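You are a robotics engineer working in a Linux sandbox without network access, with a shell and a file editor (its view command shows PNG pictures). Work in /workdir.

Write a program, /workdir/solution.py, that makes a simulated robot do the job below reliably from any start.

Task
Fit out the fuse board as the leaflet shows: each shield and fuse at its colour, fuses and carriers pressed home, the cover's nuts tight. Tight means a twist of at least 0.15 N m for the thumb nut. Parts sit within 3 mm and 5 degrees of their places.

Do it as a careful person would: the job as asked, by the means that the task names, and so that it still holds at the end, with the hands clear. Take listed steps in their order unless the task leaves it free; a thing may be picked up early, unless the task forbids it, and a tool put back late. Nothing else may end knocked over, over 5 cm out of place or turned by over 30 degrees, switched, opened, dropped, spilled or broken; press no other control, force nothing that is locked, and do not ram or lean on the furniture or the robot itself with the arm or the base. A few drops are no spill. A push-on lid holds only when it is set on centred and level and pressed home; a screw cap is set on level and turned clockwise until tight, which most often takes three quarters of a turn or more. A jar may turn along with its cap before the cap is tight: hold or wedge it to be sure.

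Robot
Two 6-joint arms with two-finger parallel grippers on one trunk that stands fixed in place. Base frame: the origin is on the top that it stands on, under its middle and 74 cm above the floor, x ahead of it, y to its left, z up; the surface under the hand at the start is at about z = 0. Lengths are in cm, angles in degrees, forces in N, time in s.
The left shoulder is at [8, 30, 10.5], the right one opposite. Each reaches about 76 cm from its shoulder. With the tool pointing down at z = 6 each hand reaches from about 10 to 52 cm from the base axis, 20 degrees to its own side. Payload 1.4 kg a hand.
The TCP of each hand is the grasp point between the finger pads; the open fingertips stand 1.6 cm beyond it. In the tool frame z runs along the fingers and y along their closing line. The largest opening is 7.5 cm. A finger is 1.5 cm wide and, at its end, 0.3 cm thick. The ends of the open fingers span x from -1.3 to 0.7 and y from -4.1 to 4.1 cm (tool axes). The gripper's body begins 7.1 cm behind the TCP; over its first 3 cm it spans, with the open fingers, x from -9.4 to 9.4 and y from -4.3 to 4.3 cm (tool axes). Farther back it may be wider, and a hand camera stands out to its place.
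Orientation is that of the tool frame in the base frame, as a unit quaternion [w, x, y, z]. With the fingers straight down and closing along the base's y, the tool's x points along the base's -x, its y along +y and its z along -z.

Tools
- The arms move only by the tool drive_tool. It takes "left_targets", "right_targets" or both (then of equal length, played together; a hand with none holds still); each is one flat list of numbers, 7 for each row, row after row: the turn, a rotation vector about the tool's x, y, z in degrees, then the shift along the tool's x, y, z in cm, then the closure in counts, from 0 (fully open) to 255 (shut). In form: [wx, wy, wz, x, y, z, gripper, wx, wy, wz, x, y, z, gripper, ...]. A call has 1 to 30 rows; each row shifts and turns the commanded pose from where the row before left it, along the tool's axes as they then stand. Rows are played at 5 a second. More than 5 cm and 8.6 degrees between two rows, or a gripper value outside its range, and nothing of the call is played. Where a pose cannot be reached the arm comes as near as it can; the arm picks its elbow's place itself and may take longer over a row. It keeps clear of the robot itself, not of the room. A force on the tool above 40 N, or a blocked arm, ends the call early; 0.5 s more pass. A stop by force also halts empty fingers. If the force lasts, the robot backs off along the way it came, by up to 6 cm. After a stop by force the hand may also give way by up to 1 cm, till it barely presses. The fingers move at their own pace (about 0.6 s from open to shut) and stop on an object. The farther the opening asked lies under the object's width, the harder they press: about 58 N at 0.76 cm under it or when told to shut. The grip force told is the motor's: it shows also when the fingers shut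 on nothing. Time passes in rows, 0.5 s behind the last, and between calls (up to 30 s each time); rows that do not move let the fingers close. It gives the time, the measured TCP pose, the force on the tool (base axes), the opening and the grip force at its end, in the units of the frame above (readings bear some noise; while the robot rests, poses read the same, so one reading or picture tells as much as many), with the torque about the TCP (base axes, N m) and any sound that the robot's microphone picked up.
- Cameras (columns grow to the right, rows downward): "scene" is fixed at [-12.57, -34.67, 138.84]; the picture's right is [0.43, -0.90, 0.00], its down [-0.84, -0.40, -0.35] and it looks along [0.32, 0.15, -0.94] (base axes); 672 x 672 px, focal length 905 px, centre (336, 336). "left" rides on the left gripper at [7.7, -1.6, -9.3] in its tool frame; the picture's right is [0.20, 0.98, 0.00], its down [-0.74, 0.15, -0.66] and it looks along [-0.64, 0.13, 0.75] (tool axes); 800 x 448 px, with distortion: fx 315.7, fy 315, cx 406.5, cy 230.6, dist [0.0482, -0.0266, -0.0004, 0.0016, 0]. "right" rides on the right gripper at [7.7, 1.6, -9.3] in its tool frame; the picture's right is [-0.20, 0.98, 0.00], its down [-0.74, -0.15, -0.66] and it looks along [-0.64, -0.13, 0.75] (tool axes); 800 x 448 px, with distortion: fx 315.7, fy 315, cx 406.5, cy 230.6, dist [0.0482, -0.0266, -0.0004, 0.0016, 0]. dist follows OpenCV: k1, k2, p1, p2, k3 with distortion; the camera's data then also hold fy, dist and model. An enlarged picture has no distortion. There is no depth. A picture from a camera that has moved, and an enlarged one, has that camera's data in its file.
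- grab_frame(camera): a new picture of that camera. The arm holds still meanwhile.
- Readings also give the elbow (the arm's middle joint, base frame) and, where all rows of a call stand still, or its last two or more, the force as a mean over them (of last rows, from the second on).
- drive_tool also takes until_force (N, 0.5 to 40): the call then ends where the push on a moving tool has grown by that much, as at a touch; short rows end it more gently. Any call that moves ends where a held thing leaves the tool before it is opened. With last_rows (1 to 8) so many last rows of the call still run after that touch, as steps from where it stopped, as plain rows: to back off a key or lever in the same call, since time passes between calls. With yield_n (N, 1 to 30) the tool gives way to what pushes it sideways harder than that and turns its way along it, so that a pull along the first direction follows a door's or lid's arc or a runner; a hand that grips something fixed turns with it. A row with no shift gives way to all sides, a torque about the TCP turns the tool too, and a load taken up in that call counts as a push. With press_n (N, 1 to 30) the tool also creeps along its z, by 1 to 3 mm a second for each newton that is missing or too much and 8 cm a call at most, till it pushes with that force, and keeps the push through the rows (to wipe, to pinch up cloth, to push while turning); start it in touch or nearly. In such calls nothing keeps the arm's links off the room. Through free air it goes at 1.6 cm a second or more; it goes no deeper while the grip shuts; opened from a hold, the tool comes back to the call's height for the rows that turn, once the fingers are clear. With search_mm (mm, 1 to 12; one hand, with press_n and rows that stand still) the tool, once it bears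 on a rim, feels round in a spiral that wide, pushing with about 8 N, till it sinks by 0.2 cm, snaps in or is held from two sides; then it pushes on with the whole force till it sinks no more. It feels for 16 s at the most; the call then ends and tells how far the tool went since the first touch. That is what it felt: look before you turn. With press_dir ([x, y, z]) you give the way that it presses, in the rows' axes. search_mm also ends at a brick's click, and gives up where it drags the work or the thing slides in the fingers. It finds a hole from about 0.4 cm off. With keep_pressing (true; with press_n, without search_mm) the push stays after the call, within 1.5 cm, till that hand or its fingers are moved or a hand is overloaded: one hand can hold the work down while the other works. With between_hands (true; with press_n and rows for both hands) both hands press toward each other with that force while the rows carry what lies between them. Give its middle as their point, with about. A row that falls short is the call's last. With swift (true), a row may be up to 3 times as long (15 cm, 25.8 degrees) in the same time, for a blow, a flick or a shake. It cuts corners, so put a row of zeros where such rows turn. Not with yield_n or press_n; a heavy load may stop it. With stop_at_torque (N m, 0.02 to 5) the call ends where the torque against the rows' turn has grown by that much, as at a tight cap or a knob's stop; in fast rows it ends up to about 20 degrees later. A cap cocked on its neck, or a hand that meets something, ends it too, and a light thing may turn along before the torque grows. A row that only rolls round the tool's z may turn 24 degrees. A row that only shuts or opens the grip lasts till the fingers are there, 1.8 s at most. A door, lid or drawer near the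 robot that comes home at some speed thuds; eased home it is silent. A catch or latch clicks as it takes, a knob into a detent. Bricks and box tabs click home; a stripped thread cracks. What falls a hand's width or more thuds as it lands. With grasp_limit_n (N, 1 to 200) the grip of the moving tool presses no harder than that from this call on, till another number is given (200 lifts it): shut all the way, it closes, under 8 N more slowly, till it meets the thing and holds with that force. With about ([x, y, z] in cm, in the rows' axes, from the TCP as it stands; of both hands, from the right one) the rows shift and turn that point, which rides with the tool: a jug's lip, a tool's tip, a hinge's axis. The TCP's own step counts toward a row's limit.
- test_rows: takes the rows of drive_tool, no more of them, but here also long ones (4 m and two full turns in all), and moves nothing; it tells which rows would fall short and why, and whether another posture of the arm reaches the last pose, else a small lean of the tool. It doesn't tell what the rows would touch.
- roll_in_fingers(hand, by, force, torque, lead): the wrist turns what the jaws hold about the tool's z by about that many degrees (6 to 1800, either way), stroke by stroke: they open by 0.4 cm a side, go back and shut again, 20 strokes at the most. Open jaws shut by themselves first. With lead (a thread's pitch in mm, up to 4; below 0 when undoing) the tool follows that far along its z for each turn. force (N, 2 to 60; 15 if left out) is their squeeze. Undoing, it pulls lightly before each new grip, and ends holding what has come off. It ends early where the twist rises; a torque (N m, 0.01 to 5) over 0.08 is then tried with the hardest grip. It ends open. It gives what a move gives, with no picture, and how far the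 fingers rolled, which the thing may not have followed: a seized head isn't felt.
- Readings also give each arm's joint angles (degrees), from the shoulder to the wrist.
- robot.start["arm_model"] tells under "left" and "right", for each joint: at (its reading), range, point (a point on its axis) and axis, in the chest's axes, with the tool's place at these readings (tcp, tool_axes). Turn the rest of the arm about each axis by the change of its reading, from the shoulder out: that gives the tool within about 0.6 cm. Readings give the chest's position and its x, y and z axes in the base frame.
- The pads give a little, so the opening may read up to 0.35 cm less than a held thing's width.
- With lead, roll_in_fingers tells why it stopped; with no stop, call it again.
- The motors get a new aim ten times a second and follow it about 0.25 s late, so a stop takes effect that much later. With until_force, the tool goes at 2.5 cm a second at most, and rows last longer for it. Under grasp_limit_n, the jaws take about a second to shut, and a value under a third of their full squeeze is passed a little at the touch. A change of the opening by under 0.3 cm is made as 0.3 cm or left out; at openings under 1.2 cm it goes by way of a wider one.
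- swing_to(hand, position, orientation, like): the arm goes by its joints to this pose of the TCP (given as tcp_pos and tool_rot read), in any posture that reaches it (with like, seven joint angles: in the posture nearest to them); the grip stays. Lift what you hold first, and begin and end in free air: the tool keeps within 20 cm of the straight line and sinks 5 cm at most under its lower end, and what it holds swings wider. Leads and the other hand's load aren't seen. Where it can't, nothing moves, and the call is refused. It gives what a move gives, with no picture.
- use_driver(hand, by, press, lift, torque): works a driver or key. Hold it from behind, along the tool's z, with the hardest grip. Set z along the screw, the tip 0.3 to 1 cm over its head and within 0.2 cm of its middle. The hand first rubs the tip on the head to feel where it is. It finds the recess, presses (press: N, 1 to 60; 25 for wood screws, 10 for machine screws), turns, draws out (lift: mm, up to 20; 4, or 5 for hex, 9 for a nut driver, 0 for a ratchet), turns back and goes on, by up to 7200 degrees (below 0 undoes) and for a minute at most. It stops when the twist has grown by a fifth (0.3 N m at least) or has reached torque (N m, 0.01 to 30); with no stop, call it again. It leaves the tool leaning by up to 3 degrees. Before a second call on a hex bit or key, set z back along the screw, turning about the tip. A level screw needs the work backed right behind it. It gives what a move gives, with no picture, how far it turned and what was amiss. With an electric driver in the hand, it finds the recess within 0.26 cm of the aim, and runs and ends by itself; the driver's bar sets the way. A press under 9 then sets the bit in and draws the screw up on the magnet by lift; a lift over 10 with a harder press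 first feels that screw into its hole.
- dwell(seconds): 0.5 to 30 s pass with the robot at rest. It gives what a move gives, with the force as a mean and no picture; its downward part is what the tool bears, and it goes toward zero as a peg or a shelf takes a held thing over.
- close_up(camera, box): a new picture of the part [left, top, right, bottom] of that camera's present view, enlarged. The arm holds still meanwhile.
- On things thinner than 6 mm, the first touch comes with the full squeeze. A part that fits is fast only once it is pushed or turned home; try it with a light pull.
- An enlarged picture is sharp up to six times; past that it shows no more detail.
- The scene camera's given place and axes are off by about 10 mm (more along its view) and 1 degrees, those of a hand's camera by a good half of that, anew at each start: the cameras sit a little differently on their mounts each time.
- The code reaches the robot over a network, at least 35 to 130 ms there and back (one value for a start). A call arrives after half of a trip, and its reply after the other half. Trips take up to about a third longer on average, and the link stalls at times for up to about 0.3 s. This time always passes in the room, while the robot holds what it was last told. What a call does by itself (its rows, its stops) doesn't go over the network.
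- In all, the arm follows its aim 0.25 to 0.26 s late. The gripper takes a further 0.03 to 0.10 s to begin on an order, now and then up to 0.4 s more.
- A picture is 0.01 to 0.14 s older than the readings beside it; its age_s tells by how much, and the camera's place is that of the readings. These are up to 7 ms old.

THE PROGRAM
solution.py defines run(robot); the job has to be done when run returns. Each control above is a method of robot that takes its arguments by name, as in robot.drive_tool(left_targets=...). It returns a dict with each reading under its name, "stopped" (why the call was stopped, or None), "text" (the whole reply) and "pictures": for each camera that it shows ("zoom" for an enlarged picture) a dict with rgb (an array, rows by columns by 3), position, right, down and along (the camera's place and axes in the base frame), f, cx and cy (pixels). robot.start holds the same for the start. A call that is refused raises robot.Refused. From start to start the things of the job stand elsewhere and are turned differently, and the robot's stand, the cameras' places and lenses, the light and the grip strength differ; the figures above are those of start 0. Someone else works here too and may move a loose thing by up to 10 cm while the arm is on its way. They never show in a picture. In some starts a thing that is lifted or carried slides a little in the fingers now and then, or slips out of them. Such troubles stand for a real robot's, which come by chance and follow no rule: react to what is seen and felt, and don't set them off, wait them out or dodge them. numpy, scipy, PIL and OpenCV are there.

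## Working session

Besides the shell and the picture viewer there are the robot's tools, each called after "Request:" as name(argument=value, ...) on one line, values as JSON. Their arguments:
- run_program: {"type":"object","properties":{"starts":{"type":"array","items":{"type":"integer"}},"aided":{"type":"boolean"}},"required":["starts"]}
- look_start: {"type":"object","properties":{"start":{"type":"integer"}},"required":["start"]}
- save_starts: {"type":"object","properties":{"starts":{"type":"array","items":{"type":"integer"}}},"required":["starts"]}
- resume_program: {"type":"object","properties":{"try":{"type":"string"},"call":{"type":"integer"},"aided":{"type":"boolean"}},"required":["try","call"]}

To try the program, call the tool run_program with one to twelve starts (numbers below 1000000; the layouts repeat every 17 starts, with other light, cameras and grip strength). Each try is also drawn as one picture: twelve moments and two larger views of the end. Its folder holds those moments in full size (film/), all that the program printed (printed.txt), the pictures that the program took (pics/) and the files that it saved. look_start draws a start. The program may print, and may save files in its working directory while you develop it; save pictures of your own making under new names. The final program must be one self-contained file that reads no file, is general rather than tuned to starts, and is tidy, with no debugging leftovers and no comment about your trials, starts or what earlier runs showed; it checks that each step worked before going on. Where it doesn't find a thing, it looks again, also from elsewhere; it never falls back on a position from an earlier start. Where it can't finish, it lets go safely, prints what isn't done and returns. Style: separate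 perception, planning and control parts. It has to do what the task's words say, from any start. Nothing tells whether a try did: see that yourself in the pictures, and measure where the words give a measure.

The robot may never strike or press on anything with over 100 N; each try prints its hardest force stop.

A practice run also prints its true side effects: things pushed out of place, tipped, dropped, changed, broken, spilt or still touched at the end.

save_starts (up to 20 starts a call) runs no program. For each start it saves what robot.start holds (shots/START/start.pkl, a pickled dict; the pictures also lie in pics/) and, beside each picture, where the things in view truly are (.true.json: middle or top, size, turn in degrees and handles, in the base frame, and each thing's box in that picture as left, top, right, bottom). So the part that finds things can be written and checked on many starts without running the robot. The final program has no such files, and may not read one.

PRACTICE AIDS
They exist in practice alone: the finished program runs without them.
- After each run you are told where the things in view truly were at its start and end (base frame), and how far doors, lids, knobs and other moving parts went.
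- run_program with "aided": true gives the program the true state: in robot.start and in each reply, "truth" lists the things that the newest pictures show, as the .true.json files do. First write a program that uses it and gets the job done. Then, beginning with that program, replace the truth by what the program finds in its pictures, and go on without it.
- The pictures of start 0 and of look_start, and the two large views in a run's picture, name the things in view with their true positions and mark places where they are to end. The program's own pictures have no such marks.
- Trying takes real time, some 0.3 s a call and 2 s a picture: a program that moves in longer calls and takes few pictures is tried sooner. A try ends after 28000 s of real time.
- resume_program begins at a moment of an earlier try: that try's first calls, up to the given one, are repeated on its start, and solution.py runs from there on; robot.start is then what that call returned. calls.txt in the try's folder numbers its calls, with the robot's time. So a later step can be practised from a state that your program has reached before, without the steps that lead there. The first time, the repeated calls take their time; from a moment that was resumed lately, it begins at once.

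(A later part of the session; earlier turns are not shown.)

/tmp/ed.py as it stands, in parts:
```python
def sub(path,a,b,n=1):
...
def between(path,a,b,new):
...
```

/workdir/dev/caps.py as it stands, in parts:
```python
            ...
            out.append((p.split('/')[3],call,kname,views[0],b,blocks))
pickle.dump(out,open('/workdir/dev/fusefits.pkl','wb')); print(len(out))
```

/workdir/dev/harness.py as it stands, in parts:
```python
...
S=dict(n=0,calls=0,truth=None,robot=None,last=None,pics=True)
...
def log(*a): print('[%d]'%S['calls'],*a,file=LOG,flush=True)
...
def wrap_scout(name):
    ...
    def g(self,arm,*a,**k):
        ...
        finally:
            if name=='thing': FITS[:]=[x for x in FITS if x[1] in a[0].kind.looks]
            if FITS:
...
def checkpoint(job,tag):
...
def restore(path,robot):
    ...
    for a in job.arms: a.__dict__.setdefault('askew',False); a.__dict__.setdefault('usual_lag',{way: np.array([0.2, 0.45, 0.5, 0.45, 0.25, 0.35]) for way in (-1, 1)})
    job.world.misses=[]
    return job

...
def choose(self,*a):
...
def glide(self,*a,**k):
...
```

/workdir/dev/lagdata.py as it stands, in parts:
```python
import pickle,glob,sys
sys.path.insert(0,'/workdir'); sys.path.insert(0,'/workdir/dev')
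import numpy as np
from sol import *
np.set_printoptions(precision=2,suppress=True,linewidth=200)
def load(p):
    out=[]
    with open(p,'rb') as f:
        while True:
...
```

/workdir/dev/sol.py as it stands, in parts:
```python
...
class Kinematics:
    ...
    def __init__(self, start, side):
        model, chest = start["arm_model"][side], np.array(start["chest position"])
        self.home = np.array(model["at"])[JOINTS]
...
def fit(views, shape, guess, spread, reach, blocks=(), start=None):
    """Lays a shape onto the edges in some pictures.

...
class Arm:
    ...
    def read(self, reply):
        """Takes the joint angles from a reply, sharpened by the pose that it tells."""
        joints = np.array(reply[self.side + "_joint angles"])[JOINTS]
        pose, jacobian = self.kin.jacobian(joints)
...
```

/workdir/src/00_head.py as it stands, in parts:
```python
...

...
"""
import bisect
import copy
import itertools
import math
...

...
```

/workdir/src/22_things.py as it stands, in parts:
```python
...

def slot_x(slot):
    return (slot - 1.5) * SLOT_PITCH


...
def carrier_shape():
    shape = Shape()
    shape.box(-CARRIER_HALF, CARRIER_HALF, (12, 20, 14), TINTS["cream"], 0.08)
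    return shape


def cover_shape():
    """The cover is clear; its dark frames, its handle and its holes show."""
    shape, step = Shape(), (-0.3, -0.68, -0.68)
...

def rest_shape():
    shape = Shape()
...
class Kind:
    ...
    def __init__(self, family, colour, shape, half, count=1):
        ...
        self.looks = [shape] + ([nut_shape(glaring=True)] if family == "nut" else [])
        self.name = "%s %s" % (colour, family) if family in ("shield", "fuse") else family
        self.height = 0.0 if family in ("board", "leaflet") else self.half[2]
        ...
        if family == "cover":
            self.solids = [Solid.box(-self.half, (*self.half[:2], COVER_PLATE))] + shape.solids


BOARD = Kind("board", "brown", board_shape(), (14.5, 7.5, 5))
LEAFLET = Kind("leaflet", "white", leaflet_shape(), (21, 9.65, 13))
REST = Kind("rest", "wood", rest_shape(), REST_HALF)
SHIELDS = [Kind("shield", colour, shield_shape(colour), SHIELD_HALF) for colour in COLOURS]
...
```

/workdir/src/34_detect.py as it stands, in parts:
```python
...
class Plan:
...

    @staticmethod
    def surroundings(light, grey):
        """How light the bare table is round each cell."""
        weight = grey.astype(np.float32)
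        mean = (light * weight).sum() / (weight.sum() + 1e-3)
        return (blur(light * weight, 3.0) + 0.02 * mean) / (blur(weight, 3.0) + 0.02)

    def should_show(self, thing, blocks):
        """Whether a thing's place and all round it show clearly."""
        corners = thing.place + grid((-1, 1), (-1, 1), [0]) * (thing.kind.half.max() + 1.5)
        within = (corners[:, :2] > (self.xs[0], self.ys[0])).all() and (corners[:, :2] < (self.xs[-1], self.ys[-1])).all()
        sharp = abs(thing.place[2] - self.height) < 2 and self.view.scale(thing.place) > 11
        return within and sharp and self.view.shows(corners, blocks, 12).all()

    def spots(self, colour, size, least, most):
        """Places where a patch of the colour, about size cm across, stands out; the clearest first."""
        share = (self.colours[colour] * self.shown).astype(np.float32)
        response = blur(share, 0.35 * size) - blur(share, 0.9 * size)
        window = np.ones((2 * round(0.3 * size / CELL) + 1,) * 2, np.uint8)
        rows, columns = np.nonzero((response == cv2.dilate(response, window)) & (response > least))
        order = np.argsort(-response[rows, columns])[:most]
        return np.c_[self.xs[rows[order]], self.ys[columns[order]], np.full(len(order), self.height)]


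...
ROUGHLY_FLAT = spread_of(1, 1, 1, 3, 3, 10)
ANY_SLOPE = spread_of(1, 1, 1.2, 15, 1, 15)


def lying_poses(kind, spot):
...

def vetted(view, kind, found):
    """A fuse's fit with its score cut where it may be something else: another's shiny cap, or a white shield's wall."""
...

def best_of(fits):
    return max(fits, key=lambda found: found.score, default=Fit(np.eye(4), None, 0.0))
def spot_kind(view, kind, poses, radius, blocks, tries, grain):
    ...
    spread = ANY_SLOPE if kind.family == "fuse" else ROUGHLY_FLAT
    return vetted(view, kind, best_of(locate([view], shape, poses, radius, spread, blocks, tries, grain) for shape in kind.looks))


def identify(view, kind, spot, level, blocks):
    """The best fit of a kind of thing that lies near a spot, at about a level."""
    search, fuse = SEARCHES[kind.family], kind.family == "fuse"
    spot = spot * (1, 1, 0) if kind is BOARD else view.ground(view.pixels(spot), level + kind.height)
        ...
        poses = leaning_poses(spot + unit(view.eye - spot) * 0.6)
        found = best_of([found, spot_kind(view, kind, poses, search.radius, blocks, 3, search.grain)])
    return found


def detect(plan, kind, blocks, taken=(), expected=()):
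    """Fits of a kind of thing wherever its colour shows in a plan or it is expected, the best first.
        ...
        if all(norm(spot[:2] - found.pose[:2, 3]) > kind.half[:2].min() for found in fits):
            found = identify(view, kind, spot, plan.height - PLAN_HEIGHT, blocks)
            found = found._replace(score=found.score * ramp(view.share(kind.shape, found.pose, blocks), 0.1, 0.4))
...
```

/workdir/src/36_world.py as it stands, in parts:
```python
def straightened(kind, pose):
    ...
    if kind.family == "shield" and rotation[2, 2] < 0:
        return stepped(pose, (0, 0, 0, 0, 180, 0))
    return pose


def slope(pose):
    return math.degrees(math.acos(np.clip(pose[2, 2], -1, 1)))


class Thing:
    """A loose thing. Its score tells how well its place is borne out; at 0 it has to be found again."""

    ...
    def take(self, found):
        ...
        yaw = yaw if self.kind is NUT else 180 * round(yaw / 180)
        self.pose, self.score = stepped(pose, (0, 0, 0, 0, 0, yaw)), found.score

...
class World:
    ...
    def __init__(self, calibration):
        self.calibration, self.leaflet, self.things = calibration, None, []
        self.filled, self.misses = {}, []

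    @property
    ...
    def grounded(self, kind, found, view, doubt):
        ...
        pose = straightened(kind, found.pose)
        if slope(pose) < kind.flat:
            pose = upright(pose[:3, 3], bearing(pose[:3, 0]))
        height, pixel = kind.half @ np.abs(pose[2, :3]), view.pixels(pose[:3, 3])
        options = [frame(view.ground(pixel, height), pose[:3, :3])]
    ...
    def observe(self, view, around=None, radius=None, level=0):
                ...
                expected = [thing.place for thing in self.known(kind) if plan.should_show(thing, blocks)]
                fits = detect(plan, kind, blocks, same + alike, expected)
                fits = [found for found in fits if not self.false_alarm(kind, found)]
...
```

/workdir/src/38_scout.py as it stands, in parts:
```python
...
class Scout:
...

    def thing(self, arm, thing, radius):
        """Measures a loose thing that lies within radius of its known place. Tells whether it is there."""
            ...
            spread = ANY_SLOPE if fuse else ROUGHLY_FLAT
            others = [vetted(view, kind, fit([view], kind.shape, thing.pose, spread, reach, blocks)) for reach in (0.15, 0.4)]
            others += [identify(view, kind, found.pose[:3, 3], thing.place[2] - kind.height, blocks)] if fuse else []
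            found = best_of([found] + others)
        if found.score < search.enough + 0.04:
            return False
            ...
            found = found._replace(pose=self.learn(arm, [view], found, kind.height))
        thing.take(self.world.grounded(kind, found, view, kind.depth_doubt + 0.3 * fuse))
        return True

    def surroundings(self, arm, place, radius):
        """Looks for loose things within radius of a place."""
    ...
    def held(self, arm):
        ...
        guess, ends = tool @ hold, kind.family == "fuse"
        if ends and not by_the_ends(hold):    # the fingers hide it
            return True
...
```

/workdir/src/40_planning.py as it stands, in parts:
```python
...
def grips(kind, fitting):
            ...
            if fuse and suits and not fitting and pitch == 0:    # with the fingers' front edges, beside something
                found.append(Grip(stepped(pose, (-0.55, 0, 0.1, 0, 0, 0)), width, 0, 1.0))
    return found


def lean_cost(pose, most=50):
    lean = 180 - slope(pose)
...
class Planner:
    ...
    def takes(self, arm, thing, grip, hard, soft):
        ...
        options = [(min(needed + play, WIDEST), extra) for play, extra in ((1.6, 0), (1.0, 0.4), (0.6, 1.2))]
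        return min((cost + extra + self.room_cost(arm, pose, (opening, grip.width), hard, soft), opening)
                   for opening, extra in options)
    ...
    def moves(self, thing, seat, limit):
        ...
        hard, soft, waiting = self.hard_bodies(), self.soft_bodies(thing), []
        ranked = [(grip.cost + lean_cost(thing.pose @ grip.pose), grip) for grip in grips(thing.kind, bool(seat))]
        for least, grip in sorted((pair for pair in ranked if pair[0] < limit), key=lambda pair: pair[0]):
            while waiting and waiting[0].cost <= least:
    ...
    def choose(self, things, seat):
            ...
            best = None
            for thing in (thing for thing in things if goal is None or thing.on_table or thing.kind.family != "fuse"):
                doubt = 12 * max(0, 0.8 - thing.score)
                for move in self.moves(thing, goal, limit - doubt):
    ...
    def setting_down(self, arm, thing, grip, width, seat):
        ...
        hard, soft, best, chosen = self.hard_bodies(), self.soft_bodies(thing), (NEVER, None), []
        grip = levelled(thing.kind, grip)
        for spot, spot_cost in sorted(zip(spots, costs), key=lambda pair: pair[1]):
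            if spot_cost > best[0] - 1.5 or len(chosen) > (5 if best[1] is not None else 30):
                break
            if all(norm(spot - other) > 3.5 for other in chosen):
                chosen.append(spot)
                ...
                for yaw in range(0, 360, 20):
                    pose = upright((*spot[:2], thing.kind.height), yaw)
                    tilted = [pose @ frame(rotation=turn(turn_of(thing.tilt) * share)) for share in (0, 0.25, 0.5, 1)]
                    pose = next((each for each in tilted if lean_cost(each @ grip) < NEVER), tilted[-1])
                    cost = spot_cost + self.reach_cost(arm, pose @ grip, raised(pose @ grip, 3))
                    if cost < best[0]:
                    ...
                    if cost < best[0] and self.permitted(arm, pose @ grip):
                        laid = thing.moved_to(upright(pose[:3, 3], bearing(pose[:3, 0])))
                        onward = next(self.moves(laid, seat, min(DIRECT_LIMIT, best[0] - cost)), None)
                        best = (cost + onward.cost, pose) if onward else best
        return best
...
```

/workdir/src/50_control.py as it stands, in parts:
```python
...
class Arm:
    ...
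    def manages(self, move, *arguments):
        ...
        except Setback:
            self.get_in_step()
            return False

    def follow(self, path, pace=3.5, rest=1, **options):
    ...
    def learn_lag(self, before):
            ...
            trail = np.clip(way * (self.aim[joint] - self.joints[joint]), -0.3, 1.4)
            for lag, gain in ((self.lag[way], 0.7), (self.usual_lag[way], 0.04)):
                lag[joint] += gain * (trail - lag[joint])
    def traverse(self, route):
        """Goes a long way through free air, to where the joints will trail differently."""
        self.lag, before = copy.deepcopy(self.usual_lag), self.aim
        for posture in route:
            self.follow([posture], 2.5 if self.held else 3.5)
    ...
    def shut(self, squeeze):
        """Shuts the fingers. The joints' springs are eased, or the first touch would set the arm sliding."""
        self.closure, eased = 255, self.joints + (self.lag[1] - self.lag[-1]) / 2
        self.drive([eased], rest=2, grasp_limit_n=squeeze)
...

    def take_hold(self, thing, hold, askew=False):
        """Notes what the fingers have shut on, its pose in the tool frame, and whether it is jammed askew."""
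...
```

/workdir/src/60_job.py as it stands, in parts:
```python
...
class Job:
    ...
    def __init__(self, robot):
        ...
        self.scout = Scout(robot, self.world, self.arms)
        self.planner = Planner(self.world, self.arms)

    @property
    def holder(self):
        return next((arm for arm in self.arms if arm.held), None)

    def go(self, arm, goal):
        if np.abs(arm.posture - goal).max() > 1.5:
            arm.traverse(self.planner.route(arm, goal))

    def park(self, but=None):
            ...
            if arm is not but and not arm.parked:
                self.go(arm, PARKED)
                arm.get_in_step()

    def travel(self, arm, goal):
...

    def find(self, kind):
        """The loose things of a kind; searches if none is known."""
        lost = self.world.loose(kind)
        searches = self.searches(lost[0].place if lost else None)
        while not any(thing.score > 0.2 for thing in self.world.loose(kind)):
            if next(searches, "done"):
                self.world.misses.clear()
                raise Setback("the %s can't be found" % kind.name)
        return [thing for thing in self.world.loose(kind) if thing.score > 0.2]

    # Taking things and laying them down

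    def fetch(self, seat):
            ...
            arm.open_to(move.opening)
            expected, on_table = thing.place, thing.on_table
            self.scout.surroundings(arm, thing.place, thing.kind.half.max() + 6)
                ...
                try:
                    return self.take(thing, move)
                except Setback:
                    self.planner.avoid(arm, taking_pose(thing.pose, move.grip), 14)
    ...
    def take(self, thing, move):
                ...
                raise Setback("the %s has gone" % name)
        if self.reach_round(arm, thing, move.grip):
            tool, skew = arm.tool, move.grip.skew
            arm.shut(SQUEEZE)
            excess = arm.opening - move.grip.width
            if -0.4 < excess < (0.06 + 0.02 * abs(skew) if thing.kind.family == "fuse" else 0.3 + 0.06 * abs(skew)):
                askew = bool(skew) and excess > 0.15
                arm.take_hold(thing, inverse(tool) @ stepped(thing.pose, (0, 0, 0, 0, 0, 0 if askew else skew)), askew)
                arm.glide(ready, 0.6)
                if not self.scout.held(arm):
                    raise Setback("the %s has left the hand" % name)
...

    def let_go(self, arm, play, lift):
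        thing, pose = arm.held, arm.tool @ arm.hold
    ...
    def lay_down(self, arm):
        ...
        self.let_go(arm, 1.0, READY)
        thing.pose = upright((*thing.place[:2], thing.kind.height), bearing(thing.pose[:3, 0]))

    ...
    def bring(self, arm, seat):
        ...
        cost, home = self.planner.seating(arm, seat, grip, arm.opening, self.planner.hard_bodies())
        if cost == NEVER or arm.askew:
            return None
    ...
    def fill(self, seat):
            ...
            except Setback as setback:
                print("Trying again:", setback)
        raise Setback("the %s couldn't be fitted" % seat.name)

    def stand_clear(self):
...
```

View /workdir/v/a.png

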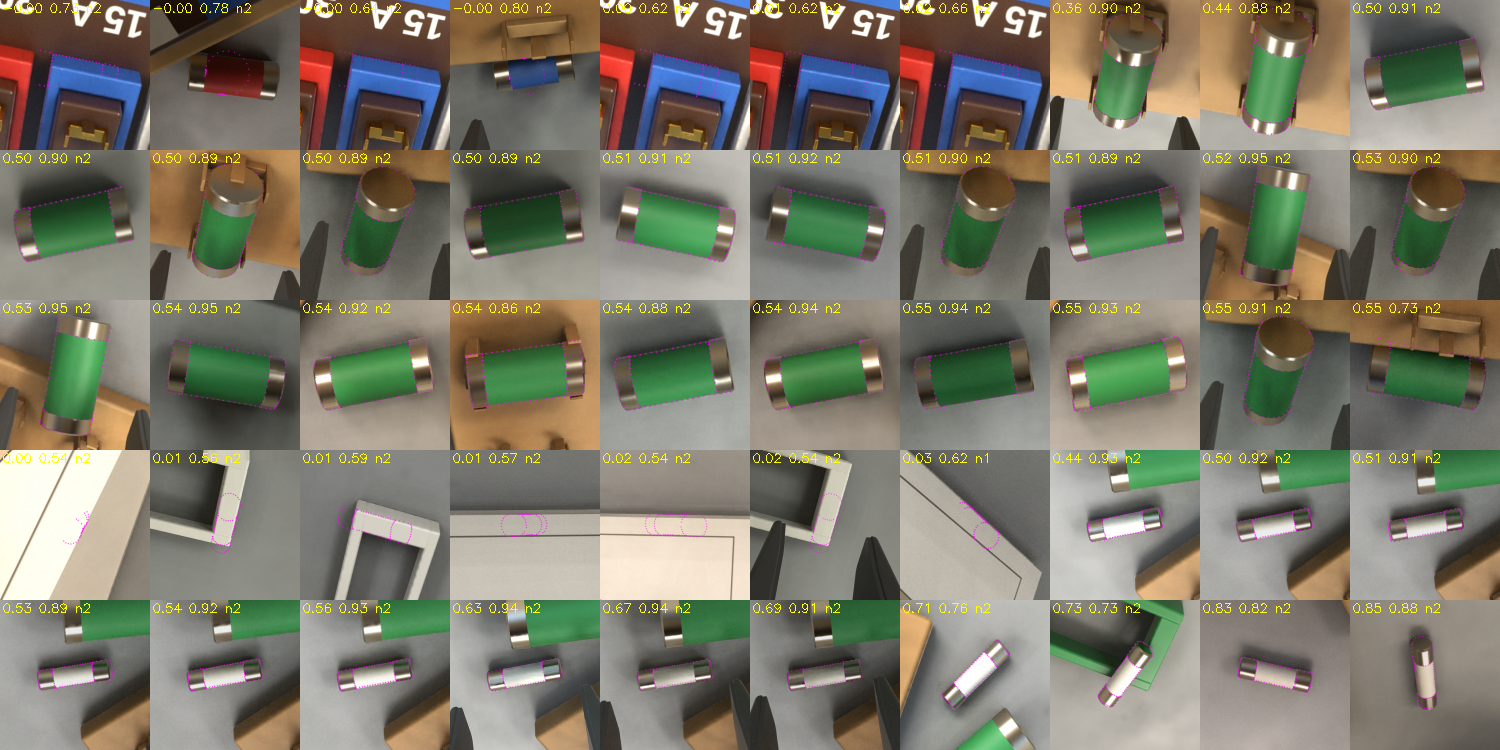

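```bash
cd /workdir && python3 - <<'P'
import sys; sys.path.insert(0,'/workdir/dev')
from ed import *
f='src/34_detect.py'
between(f,"def vetted(","def best_of(",'''def vetted(view, kind, found, blocks):
    """A fuse's fit with its score cut unless it shows an even body between two metal caps."""
    if kind.family != "fuse":
        return found
    radius, length = kind.half[:2]
    front = unit(carry(inverse(found.pose), view.eye) * (1, 0, 1)) * radius
    arc = np.array([turn(Y * angle) @ front for angle in (-45, -22, 0, 22, 45)])

    def colours(points):
        return view.sample(view.pixels(carry(found.pose, points))[None])[0]

    light = colours(front + np.outer(np.linspace(-1, 1, 9), Y * (length - 0.62))).mean(1)
    likely = kind.colour != "white" or np.median(np.abs(light - np.median(light))) < 0.1
    for way in (-Y, Y):
        cap, body = arc + way * (length - 0.25), arc + way * (length - 0.75)
        shown = view.shows(carry(found.pose, cap), blocks)
        if shown.any() and np.linalg.norm(colours(cap) - colours(body), axis=1)[shown].mean() < 0.17:
            likely = False
    return found if likely else found._replace(score=0.55 * found.score)


''')
sub(f,"""    return vetted(view, kind, best_of(locate([view], shape, poses, radius, spread, blocks, tries, grain) for shape in kind.looks))""",
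"""    found = best_of(locate([view], shape, poses, radius, spread, blocks, tries, grain) for shape in kind.looks)
    return vetted(view, kind, found, blocks)""")
f='src/38_scout.py'
sub(f,"""            others = [vetted(view, kind, fit([view], kind.shape, thing.pose, spread, reach, blocks)) for reach in (0.15, 0.4)]
""","""            others = [fit([view], kind.shape, thing.pose, spread, reach, blocks) for reach in (0.15, 0.4)]
            others = [vetted(view, kind, other, blocks) for other in others]
""")
f='src/50_control.py'
sub(f,"((self.lag[way], 0.7), (self.usual_lag[way], 0.04))","((self.lag[way], 0.6), (self.usual_lag[way], 0.04))")
sub(f,"""        self.lag, before = copy.deepcopy(self.usual_lag), self.aim
""","""        self.get_in_step()
        self.lag, before = copy.deepcopy(self.usual_lag), self.aim
""")
sub(f,"self.joints + (self.lag[1] - self.lag[-1]) / 2","self.joints + (self.usual_lag[1] - self.usual_lag[-1]) / 2")
sub(f,"""    def take_hold(""",'''    def shut_at(self, pose, squeeze, slack):
        """Shuts the fingers at a pose, anew where they end more than slack too high. Gives the pose they began at."""
        opening = self.opening
        for again in (False, True, True):
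            if again:
                self.open_to(opening)
            self.settle(pose, 0.07)
            tool = self.tool
            self.shut(squeeze)
            if self.tool[2, 3] - pose[2, 3] < slack:
                break
        return tool

    def take_hold(''')
f='src/60_job.py'
sub(f,"""                self.go(arm, PARKED)
                arm.get_in_step()
""","""                self.go(arm, PARKED)
""")
sub(f,"""        if self.reach_round(arm, thing, move.grip):
            tool, skew = arm.tool, move.grip.skew
            arm.shut(SQUEEZE)
            excess = arm.opening - move.grip.width
            if -0.4 < excess < (0.06 + 0.02 * abs(skew) if thing.kind.family == "fuse" else 0.3 + 0.06 * abs(skew)):
""","""        pose = self.reach_round(arm, thing, move.grip)
        if pose is not None:
            fuse, skew = thing.kind.family == "fuse", move.grip.skew
            tool = arm.shut_at(pose, SQUEEZE, 0.06 + 0.15 * thing.kind.height if fuse else 0.3)
            excess = arm.opening - move.grip.width
            if -0.4 < excess < (0.06 + 0.02 * abs(skew) if fuse else 0.3 + 0.06 * abs(skew)):
""")
between(f,"    @staticmethod\n    def reach_round","    def let_go",'''    @staticmethod
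    def reach_round(arm, thing, grip):
        """Brings the open fingers down round a thing. Gives the pose to shut them at, or None if they are held up.

        Beside a fuse they feel for the table, to get their depth right.
        """
        pose, eye = taking_pose(thing.pose, grip), (arm.tool @ arm.mount)[:3, 3]
        if thing.kind.family == "fuse" and thing.on_table:
            table = raised(pose, -carry(pose, finger_points(2.0))[:, 2].min())
            arm.settle(raised(table, 0.7), 0.1, 1)
            early = arm.lower(raised(table, -1.5), give=0.55) - 1.5 + FLEX
            if early > 0.8:
                return None
            thing.pose = shifted(thing.pose, (eye - thing.place) * early / (eye - thing.place)[2])
            pose = taking_pose(thing.pose, grip)
            arm.glide(pose, 0.7)
            return pose
        arm.settle(raised(pose, 1.2), 0.1, 1)
        arm.glide(pose, 0.35)
        stays = arm.tool[2, 3] - pose[2, 3]
        return None if stays > 0.6 else raised(pose, stays if stays > 0.3 else 0)

''')
f='src/40_planning.py'
sub(f,"""self.room_cost(arm, pose, (opening, grip.width), hard, soft), opening)""","""self.room_cost(arm, pose, (opening, grip.width), hard, soft + hard), opening)""")
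sub(f,"""                found.append(Grip(stepped(pose, (-0.55, 0, 0.1, 0, 0, 0)), width, 0, 1.0))
""","""                found.append(Grip(stepped(pose, (-0.55, 0, 0.1, 0, 0, 0)), width, 0, 1.0))
            if yaw == 90 and not suits and roll == 0 and abs(pitch) < 30:    # toward one end, beside something
                found += [Grip(shifted(pose, way * 0.5 * kind.half[1]), width, 0, 2.0) for way in (-Y, Y)]
""")
P
grep -n "vetted" src/*.py dev/harness.py
```

```text
src/34_detect.py:117:def vetted(view, kind, found, blocks):
src/34_detect.py:146:    return vetted(view, kind, found, blocks)
src/38_scout.py:81:            others = [vetted(view, kind, other, blocks) for other in others]
```

```bash
cd /workdir && cp -r src src_bak62 && python3 - <<'P'
import sys; sys.path.insert(0,'/workdir/dev')
from ed import *
f='src/22_things.py'
sub(f,"""    shape.box(-CARRIER_HALF, CARRIER_HALF, (12, 20, 14), TINTS["cream"], 0.08)
""","""    shape.box(-CARRIER_HALF, CARRIER_HALF, (12, 20, 14), TINTS["cream"], 0.08)
    x, y, z = 1.07, 1.97, -CARRIER_HALF[2]    # the opening in its underside
    for sign in (-1, 1):
        shape.edge((sign * x, -y, z), (sign * x, y, z), -Z, -X * sign, 14, TINTS["white"], style=PAINT)
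        shape.edge((-x, sign * y, z), (x, sign * y, z), -Z, -Y * sign, 8, TINTS["white"], style=PAINT)
""")
sub(f,"""def rest_shape():""",'''def toppled_nut_shape():
    """A nut with its hub, which doesn't show while it stands."""
    shape, step = nut_shape(), TINTS["brass"]
    foot = -Z * NUT_HALF[2]
    shape.rod(foot, -Z * 0.25, 0.71, 3, ANY, 0.5)
    shape.rim(foot, -Z, 0.71, 24, ANY, style=PAINT)
    shape.rim(foot, -Z, 0.3, 24, ANY, style=PAINT)
    return shape


def rest_shape():''')
sub(f,"    shape, step = nut_shape(), TINTS[\"brass\"]\n    foot = -Z * NUT_HALF[2]\n","    shape, foot = nut_shape(), -Z * NUT_HALF[2]\n")
sub(f,"""        self.name = "%s %s" %""","""        self.toppled_shape = toppled_nut_shape() if family == "nut" else shape
        self.falls = FALLS.get(family, [])
        self.name = "%s %s" %""")
sub(f,"""

def slot_x(""","""# The turns by which a thing may topple and stay so.
FALLS = {"shield": [Y * 90, X * 90], "carrier": [Y * 90, X * 90, Y * 180], "nut": [Y * 90, Y * 180]}


def slot_x(""")
sub(f,"""            self.solids = [Solid.box(-self.half, (*self.half[:2], COVER_PLATE))] + shape.solids
""","""            self.solids = [Solid.box(-self.half, (*self.half[:2], COVER_PLATE))] + shape.solids

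    def rise(self, rotation):
        \"\"\"How far the middle is above the lowest point when the thing is turned so.\"\"\"
        return self.half @ np.abs(rotation[2, :3])
""")
f='src/34_detect.py'
sub(f,"""ANY_SLOPE = spread_of(1, 1, 1.2, 15, 1, 15)
""","""ANY_SLOPE = spread_of(1, 1, 1.2, 15, 1, 15)
ANY_TURN = spread_of(1, 1, 1, 6, 6, 6)
""")
between(f,"def identify(","    search, fuse =",'''def spot_toppled(view, kind, spot, level, blocks):
    """The best fit of a kind of thing that has toppled near a spot. An underside that shows makes it the surer."""
    search, fits = SEARCHES[kind.family], []
    for fall, half in itertools.product(kind.falls, (0, 180)):
        place = view.ground(view.pixels(spot), level + kind.rise(turn(fall)))
        poses = [frame(place, turn(Z * yaw) @ turn(fall)) for yaw in range(half, half + 180, 12)]
        found = locate([view], kind.toppled_shape, poses, search.radius, ANY_TURN, blocks, 3, search.grain)
        underside = kind.family != "shield" and unit(view.eye - place) @ found.pose[:3, 2] < -0.2
        fits.append(found._replace(score=found.score * (1.1 if underside else 0.95)))
    return best_of(fits)


def identify(view, kind, spot, level, blocks, upset=False):
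    """The best fit of a kind of thing that lies near a spot, at about a level, and that may have been upset."""
''')
sub(f,"""        found = best_of([found, spot_kind(view, kind, poses, search.radius, blocks, 3, search.grain)])
    return found
""","""        found = best_of([found, spot_kind(view, kind, poses, search.radius, blocks, 3, search.grain)])
    return best_of([found, spot_toppled(view, kind, spot, level, blocks)]) if upset else found
""")
sub(f,"def detect(plan, kind, blocks, taken=(), expected=()):","def detect(plan, kind, blocks, taken=(), expected=(), upset=False):")
sub(f,"plan.height - PLAN_HEIGHT, blocks)","plan.height - PLAN_HEIGHT, blocks, upset)")
f='src/36_world.py'
sub(f,"""        return stepped(pose, (0, 0, 0, 0, 180, 0))
    return pose
""","""        return stepped(pose, (0, 0, 0, 0, 180, 0))
    if kind is NUT and abs(rotation[2, 2]) < 0.6:    # on its edge
        across = unit(np.cross(rotation[:, 2], Z))
        return frame(place, np.column_stack([np.cross(across, rotation[:, 2]), across, rotation[:, 2]]))
    return pose
""")
sub(f,"""class Thing:
""",'''def toppled(kind, pose):
    return bool(kind.falls) and slope(pose) > 55


def settled(kind, pose):
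    """The pose on the table that a tilted thing comes to rest in."""
    if not toppled(kind, pose):
        return upright((*pose[:2, 3], kind.height), bearing(pose[:3, 0]))
    plumb = pose[:3, np.abs(pose[2, :3]).argmax()]
    rotation = Rotation.align_vectors(Z * np.sign(plumb[2]), plumb)[0].as_matrix() @ pose[:3, :3]
    return frame((*pose[:2, 3], kind.rise(rotation)), rotation)


class Thing:
''')
sub(f,"self.pose, self.score = stepped(pose, (0, 0, 0, 0, 0, yaw)), found.score","self.pose, self.score = straightened(self.kind, stepped(pose, (0, 0, 0, 0, 0, yaw))), found.score")
sub(f,"""    @property
    def tilt(self):""","""    @property
    def toppled(self):
        return toppled(self.kind, self.pose)

    @property
    def tilt(self):""")
sub(f,"self.filled, self.misses = {}, []","self.filled, self.misses = {}, []\n        self.upset = set()    # kinds with which something has gone wrong, so that they may have toppled")
sub(f,"""        if slope(pose) < kind.flat:
            pose = upright(pose[:3, 3], bearing(pose[:3, 0]))
        height, pixel = kind.half @ np.abs(pose[2, :3]), view.pixels(pose[:3, 3])""","""        if slope(pose) < kind.flat or toppled(kind, pose):
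            pose = frame(pose[:3, 3], settled(kind, pose)[:3, :3])
        height, pixel = kind.rise(pose), view.pixels(pose[:3, 3])""")
sub(f,"same + alike, expected)","same + alike, expected, kind in self.upset)")
f='src/38_scout.py'
between(f,"    def thing(self, arm, thing, radius):","        if found.score < search.enough + 0.04:",'''    def thing(self, arm, thing, radius, anew=False):
        """Measures a loose thing within radius of its known place, anew if it may lie otherwise. Tells if it is there."""
        kind, search, bearer = thing.kind, SEARCHES[thing.kind.family], self.world.bearer(thing)
        if bearer:
            self.thing(arm, bearer, radius)
        view = arm.look(zoom_for(arm, thing.place, 2 * (kind.half.max() + radius)), thing.place)
        fuse, level, grain = kind.family == "fuse", thing.place[2] - kind.rise(thing.pose), min(search.grain, 0.12)
        blocks = self.world.shapes(thing) if fuse and slope(thing.pose) > kind.flat else self.world.fixtures()
        if thing.toppled:
            found = locate([view], kind.toppled_shape, [thing.pose], radius, ANY_TURN, blocks, 1, grain)
        else:
            poses = [stepped(thing.pose, (0, 0, 0, 0, 0, yaw)) for yaw in ((0,) if kind is NUT else (0, -6, 6))]
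            found = spot_kind(view, kind, poses, radius, blocks, 3, grain)
        if found.score < 0.8:
            spread = ANY_SLOPE if fuse else ROUGHLY_FLAT
            others = [fit([view], kind.shape, thing.pose, spread, reach, blocks) for reach in (0.15, 0.4)]
            others = [vetted(view, kind, other, blocks) for other in others]
            others += [identify(view, kind, found.pose[:3, 3], thing.place[2] - kind.height, blocks)] if fuse else []
            found = best_of([found] + others)
        if anew and kind.falls and kind in self.world.upset:
            found = best_of([found, identify(view, kind, thing.place, level, blocks, upset=True)])
''')
sub(f,"kind.depth_doubt + 0.3 * fuse))","kind.depth_doubt + 0.3 * fuse + 0.8 * toppled(kind, found.pose)))")
sub(f,"""        if ends and not by_the_ends(hold):    # the fingers hide it""","""        if arm.held.toppled or ends and not by_the_ends(hold):    # the fingers hide it""")
f='src/40_planning.py'
sub(f,"""def lean_cost(""",'''def righting_grips(thing):
    """Grips that lean so far over a toppled thing that the hand can turn it back by a quarter."""
    fallen, found = 90 * round(slope(thing.pose) / 90), []
    for (yaw, width, _, _), flip, way, lean in itertools.product(holds(thing.kind), (0, 180), (-1, 1), (45, 40, 35, 30)):
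        rotation = tool_turn(yaw + flip) @ turn(Y * way * (fallen - lean))
        if abs(thing.pose[2, :3] @ rotation[:, 1]) < 0.1:
            middle = Z * (0.2 if thing.kind is NUT else 0)
            found.append(Grip(frame(middle + rotation[:, 2] * (0.45 - FINGERTIP), rotation), width, 0, 0.2 * (45 - lean)))
    return found


def stances(thing, grip):
    """Poses on the table in which a held thing may be let go, the most nearly upright first."""
    if thing.toppled:
        axis, still = unit(np.cross(Z, grip[:3, 2])), 90 * round(slope(thing.pose) / 90) - 90
        rotations = [turn(axis * (still + angle)) for angle in (0, 5, 10, 15, 20, 25)]
    else:
        rotations = [turn(turn_of(thing.tilt) * share) for share in (0, 0.25, 0.5, 1)]
    return [frame(Z * thing.kind.rise(rotation), rotation) for rotation in rotations]


def lean_cost(''')
sub(f,"""        ranked = [(grip.cost + lean_cost(thing.pose @ grip.pose), grip) for grip in grips(thing.kind, bool(seat))]
""","""        choice = righting_grips(thing) if thing.toppled else grips(thing.kind, bool(seat))
        ranked = [(grip.cost + lean_cost(thing.pose @ grip.pose), grip) for grip in choice]
""")
sub(f,"""            for thing in (thing for thing in things if goal is None or thing.on_table or thing.kind.family != "fuse"):
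""","""            for thing in (thing for thing in things if goal is None or thing.ready):
""")
sub('src/36_world.py',"""    @property
    def tilt(self):""","""    @property
    def ready(self):
        \"\"\"Whether it lies so that it can be taken straight to its seat.\"\"\"
        return self.on_table if self.kind.family == "fuse" else not self.toppled

    @property
    def tilt(self):""")
sub(f,"""        grip = levelled(thing.kind, grip)
        for spot""","""        grip = levelled(thing.kind, grip)
        choice = stances(thing, grip)
        stance = next((each for each in choice if lean_cost(each @ grip) < NEVER
                       and carry(each @ grip, arm.body)[:, 2].min() > 1.3), choice[-1])
        for spot""")
sub(f,"""                    pose = upright((*spot[:2], thing.kind.height), yaw)
                    tilted = [pose @ frame(rotation=turn(turn_of(thing.tilt) * share)) for share in (0, 0.25, 0.5, 1)]
                    pose = next((each for each in tilted if lean_cost(each @ grip) < NEVER), tilted[-1])
""","""                    pose = upright((*spot[:2], 0), yaw) @ stance
""")
sub(f,"""                        laid = thing.moved_to(upright(pose[:3, 3], bearing(pose[:3, 0])))
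                        onward = next(self.moves(laid, seat, min(DIRECT_LIMIT, best[0] - cost)), None)
""","""                        laid = thing.moved_to(settled(thing.kind, pose))
                        onward = next(self.moves(laid, seat if laid.ready else None, min(DIRECT_LIMIT, best[0] - cost)), None)
""")
f='src/60_job.py'
sub(f,"""        self.planner = Planner(self.world, self.arms)
""","""        self.planner = Planner(self.world, self.arms)
        self.search = None
""")
between(f,"    def find(self, kind):","    # Taking things",'''    def find(self, kind):
        """The loose things of a kind; searches if none is known, and after a false find goes on from there."""
        lost = self.world.loose(kind)
        while not any(thing.score > 0.2 for thing in self.world.loose(kind)):
            self.search = self.search or self.searches(lost[0].place if lost else None)
            if next(self.search, "done"):
                self.search = None
                self.world.misses.clear()
                raise Setback("the %s can't be found" % kind.name)
        return [thing for thing in self.world.loose(kind) if thing.score > 0.2]

''')
between(f,"            expected, on_table = thing.place, thing.on_table","                try:\n                    return self.take",'''            expected, ready = taking_pose(thing.pose, move.grip), thing.ready
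            self.scout.beside_board(arm, thing)
            self.scout.surroundings(arm, thing.place, thing.kind.half.max() + 6)
            if not self.scout.thing(arm, thing, 1.5, anew=True):
                self.world.miss(thing)
                raise Setback("the %s isn't where it was" % thing.kind.name)
            burden, pose = self.world.burden(thing), taking_pose(thing.pose, move.grip)
            if burden:
                thing, move = self.planner.choose([burden], None)
            elif thing.ready != ready or lean_cost(pose) == NEVER or lap < 2 and not self.planner.still_good(thing, move):
                thing, move = self.planner.choose([thing], seat if thing.kind is seat.kind else None)
            elif close(pose, expected, 2.5, 25):
''')
sub(f,"""                arm.glide(ready, 0.6)
""","""                self.search = None
                arm.glide(ready, 0.6)
""")
sub(f,"thing.pose = upright((*thing.place[:2], thing.kind.height), bearing(thing.pose[:3, 0]))","thing.pose = settled(thing.kind, thing.pose)")
sub(f,"if cost == NEVER or arm.askew:","if cost == NEVER or arm.askew or arm.held.toppled:")
sub(f,"""                print("Trying again:", setback)
""","""                print("Trying again:", setback)
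                self.world.upset.add(seat.kind)
""")
sub('src/38_scout.py',"""    def surroundings(self""",'''    def beside_board(self, arm, thing):
        """Looks at the board if a thing lies so near it that the room between them matters."""
        if clearance(thing.place[None], BOARD.shape.bodies(self.world.board), 20) < thing.kind.half.max() + 2:
            with contextlib.suppress(Setback):
                self.board(arm, carry(inverse(self.world.board), thing.place), enough=0.7)

    def surroundings(self''')
sub('src/00_head.py',"import copy\n","import contextlib\nimport copy\n")
sub('dev/harness.py',"    job.world.misses=[]\n","    job.world.misses=[]; job.search=None; job.world.__dict__.setdefault('upset',set()); job.world.upset={k for k in LOOSE if k.name in {u.name for u in job.world.upset}}\n")
sub('dev/harness.py',"if x[1] in a[0].kind.looks]","if x[1] in a[0].kind.looks+[a[0].kind.toppled_shape]]")
P
sed -n 153,161p src/10_geometry.py; python3 build.py e_full; python3 lint.py
cat > dev/topple_t.py <<'P'
from lagdata import *
import cv2,time
KINDS={k.name:k for k in LOOSE}
rng=np.random.default_rng(0); res={}
for p in sorted(glob.glob('/workdir/runs/%s/fits.pkl'%sys.argv[1])):
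    for name,call,side,kname,views,b,blocks,tool,op in load(p):
        if name=='thing' and kname and KINDS[kname].falls and call>=int(sys.argv[2]) and rng.random()<float(sys.argv[3]):
            v=views[0]; view=View(cv2.imdecode(v[0],-1),*v[1:]); k=KINDS[kname]; t=time.time()
            f=spot_toppled(view,k,b.pose[:3,3],0,blocks); u=identify(view,k,b.pose[:3,3],0,blocks)
            res.setdefault(k.family,[]).append((round(f.score-max(u.score,b.score),2),round(max(u.score,b.score),2),round(slope(f.pose)),p.split('/')[3],call,round(time.time()-t,1)))
for k,v in res.items(): print(k,len(v),[tuple(float(x) if isinstance(x,np.floating) else x for x in r) for r in sorted(v)[::-1][:int(sys.argv[4])]])
P
cd dev; python3 topple_t.py '046_start69' 1140 1 8;  python3 topple_t.py '059_start100' 1148 1 8; python3 topple_t.py '062*' 0 .35 5
```

```text
def clearance(points, solids, enough=3.0):
    """The least distance from points to bodies, as far as it is under enough."""
    least = enough
    for solid in solids:
        near = points[np.abs(points - solid.middle).max(1) < solid.radius + enough]
        if len(near):
            least = min(least, solid.depths(near).min())
    return least

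carrier 14 [(0.48, 0.6, 91, '046_start69', 1154, 0.6), (0.32, 0.74, 91, '046_start69', 1169, 0.6), (0.32, 0.74, 91, '046_start69', 1167, 0.6), (0.32, 0.74, 91, '046_start69', 1165, 0.6), (0.32, 0.74, 91, '046_start69', 1152, 0.6), (0.26, 0.77, 91, '046_start69', 1163, 0.6), (0.18, 0.8, 91, '046_start69', 1150, 0.6), (0.18, 0.72, 90, '046_start69', 1575, 0.6)]
nut 7 [(0.32, 0.37, 90, '059_start100', 1154, 0.3), (0.23, 0.38, 90, '059_start100', 1376, 0.3), (0.1, 0.21, 90, '059_start100', 1445, 0.2), (-0.09, 0.09, 90, '059_start100', 1771, 0.1), (-0.51, 0.93, 177, '059_start100', 1159, 0.3), (-0.57, 0.96, 96, '059_start100', 1161, 0.3), (-0.58, 0.96, 175, '059_start100', 1163, 0.3)]
shield 34 [(0.0, 0.0, 90, '062_start101', 215, 0.3), (-0.33, 0.79, 92, '062_start116', 60, 0.4), (-0.41, 0.97, 99, '062_start114', 172, 0.5), (-0.41, 0.93, 100, '062_start119', 179, 0.5), (-0.42, 0.93, 94, '062_start101', 229, 0.5)]
carrier 13 [(-0.12, 0.96, 177, '062_start119', 798, 0.8), (-0.12, 0.96, 96, '062_start101', 913, 0.6), (-0.18, 0.96, 179, '062_start101', 706, 0.6), (-0.19, 0.94, 95, '062_start118', 820, 0.6), (-0.21, 0.86, 180, '062_start116', 917, 0.6)]
nut 8 [(-0.39, 0.96, 170, '062_start115', 1305, 0.3), (-0.53, 0.9, 92, '062_start116', 1367, 0.4), (-0.54, 0.96, 174, '062_start118', 1436, 0.3), (-0.54, 0.95, 174, '062_start116', 1183, 0.3), (-0.54, 0.95, 171, '062_start119', 1106, 0.3)]
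```

```bash
cd /workdir && cat > dev/e_res.py <<'P'
from harness import *
import json
_fill=Job.fill
def fill(self,seat):
    log('==',seat.name); _fill(self,seat); checkpoint(self,seat.name.replace(' ',''))
Job.fill=fill
def resume(robot):
    todo=json.load(open('/workdir/dev/res.json'))
    for path,count,*late in todo:
        job,calls,start,kinds=pickle.load(open(path,'rb'))
        if late and norm(np.array(start['pictures']['scene']['position'])-robot.start['pictures']['scene']['position'] if 'scene' in robot.start['pictures'] else 0)<1e-3 and abs(robot.start['clock']-late[1])<1.5: break
        if not late and all(norm(np.array(robot.start[a.side+'_joint angles'])[JOINTS]-a.joints)<0.5 for a in job.arms): break
    else: raise Exception('no checkpoint')
    job=restore(path,robot)
    todo=[s for s in seats() if s.name not in job.world.filled][:count]
    if late:
        S['calls']=late[0]
        for a in job.arms: a.read(robot.start); a.aim=a.joints; a.push=np.zeros(6); a.closure=255*(1-a.opening/7.5); a.get_in_step()
    return job,todo
def run(robot):
    job,todo=resume(robot)
    try:
        for seat in todo: job.fill(seat)
    except Setback as e: log('!! Stopped',e)
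    job.stand_clear()
    L=open('log.txt').read().split('\n'); import builtins
    builtins.print([l[:90] for l in L if '!!' in l][-8:])
P
cat > res.sh <<'P'
#!/bin/bash
# res.sh run:cp:count[:latecall] ...
python3 - "$@" <<'Q'
import sys,json
L=[a.split(':') for a in sys.argv[1:]]; out=[]
for r,c,n,*late in L:
    e=['/workdir/runs/%s/cp_%s.pkl'%(r,c),int(n)]
    if late: e+=[int(late[0]),[float(l.split()[1]) for l in open('/workdir/runs/%s/calls.txt'%r) if l.split()[0]==late[0]][0]]
    out.append(e); print(r,[l.strip() for l in open('/workdir/runs/%s/log.txt'%r) if l.strip().endswith('checkpoint '+c)],e[2:])
json.dump(out,open('/workdir/dev/res.json','w'))
Q
python3 build.py ${E:-e_res}
P
./res.sh 046_start69:redcarrier:1 059_start100:leftnut:1 062_start114:bluefuse:1:530 062_start113:whitefuse:1
```

```text
046_start69 ['[1135] checkpoint redcarrier'] []
059_start100 ['[1345] checkpoint leftnut'] []
062_start114 ['[466] checkpoint bluefuse'] [530, 603.8]
062_start113 ['[392] checkpoint whitefuse'] []
```

```bash
cd /workdir && ls && wc -l src/*.py && cat res.sh && cat dev/e_res.py && cat build.py
```

```text
build.py
catches.py
dev
lg.sh
lint.py
mont.py
pick.sh
pics
res.sh
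runs
shots
sol_v043.py
solution.py
src
src_bak38
src_bak43
src_bak52
src_bak62
start0
sumlog.py
v
    22 src/00_head.py
   161 src/10_geometry.py
    84 src/20_shape.py
   244 src/22_things.py
    83 src/24_kinematics.py
   192 src/30_vision.py
    83 src/32_calibration.py
   212 src/34_detect.py
   190 src/36_world.py
   176 src/38_scout.py
   415 src/40_planning.py
   263 src/50_control.py
   483 src/60_job.py
  2608 total
#!/bin/bash
# res.sh run:cp:count[:latecall] ...
python3 - "$@" <<'Q'
import sys,json
L=[a.split(':') for a in sys.argv[1:]]; out=[]
for r,c,n,*late in L:
    e=['/workdir/runs/%s/cp_%s.pkl'%(r,c),int(n)]
    if late: e+=[int(late[0]),[float(l.split()[1]) for l in open('/workdir/runs/%s/calls.txt'%r) if l.split()[0]==late[0]][0]]
    out.append(e); print(r,[l.strip() for l in open('/workdir/runs/%s/log.txt'%r) if l.strip().endswith('checkpoint '+c)],e[2:])
json.dump(out,open('/workdir/dev/res.json','w'))
Q
python3 build.py ${E:-e_res}
from harness import *
import json
_fill=Job.fill
def fill(self,seat):
    log('==',seat.name); _fill(self,seat); checkpoint(self,seat.name.replace(' ',''))
Job.fill=fill
def resume(robot):
    todo=json.load(open('/workdir/dev/res.json'))
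    for path,count,*late in todo:
        job,calls,start,kinds=pickle.load(open(path,'rb'))
        if late and norm(np.array(start['pictures']['scene']['position'])-robot.start['pictures']['scene']['position'] if 'scene' in robot.start['pictures'] else 0)<1e-3 and abs(robot.start['clock']-late[1])<1.5: break
        if not late and all(norm(np.array(robot.start[a.side+'_joint angles'])[JOINTS]-a.joints)<0.5 for a in job.arms): break
    else: raise Exception('no checkpoint')
    job=restore(path,robot)
    todo=[s for s in seats() if s.name not in job.world.filled][:count]
    if late:
        S['calls']=late[0]
        for a in job.arms: a.read(robot.start); a.aim=a.joints; a.push=np.zeros(6); a.closure=255*(1-a.opening/7.5); a.get_in_step()
    return job,todo
def run(robot):
    job,todo=resume(robot)
    try:
        for seat in todo: job.fill(seat)
    except Setback as e: log('!! Stopped',e)
    job.stand_clear()
    L=open('log.txt').read().split('\n'); import builtins
    builtins.print([l[:90] for l in L if '!!' in l][-8:])
import glob,sys
parts=sorted(glob.glob('/workdir/src/*.py'))
text='\n'.join(open(p).read().rstrip('\n')+'\n' for p in parts)
open('/workdir/dev/sol.py','w').write(text)
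if len(sys.argv)>1:
    if sys.argv[1]=='final': open('/workdir/solution.py','w').write(text)
    else: open('/workdir/solution.py','w').write("import sys; sys.path.insert(0,'/workdir/dev')\n"+open(f'/workdir/dev/{sys.argv[1]}.py').read()+'''
_run=run
def run(robot):
    import traceback
    try: _run(robot)
    except Exception as e:
        print('CRASH',repr(e),[(f.name,f.lineno) for f in traceback.extract_tb(e.__traceback__)[-4:]])
''')
```

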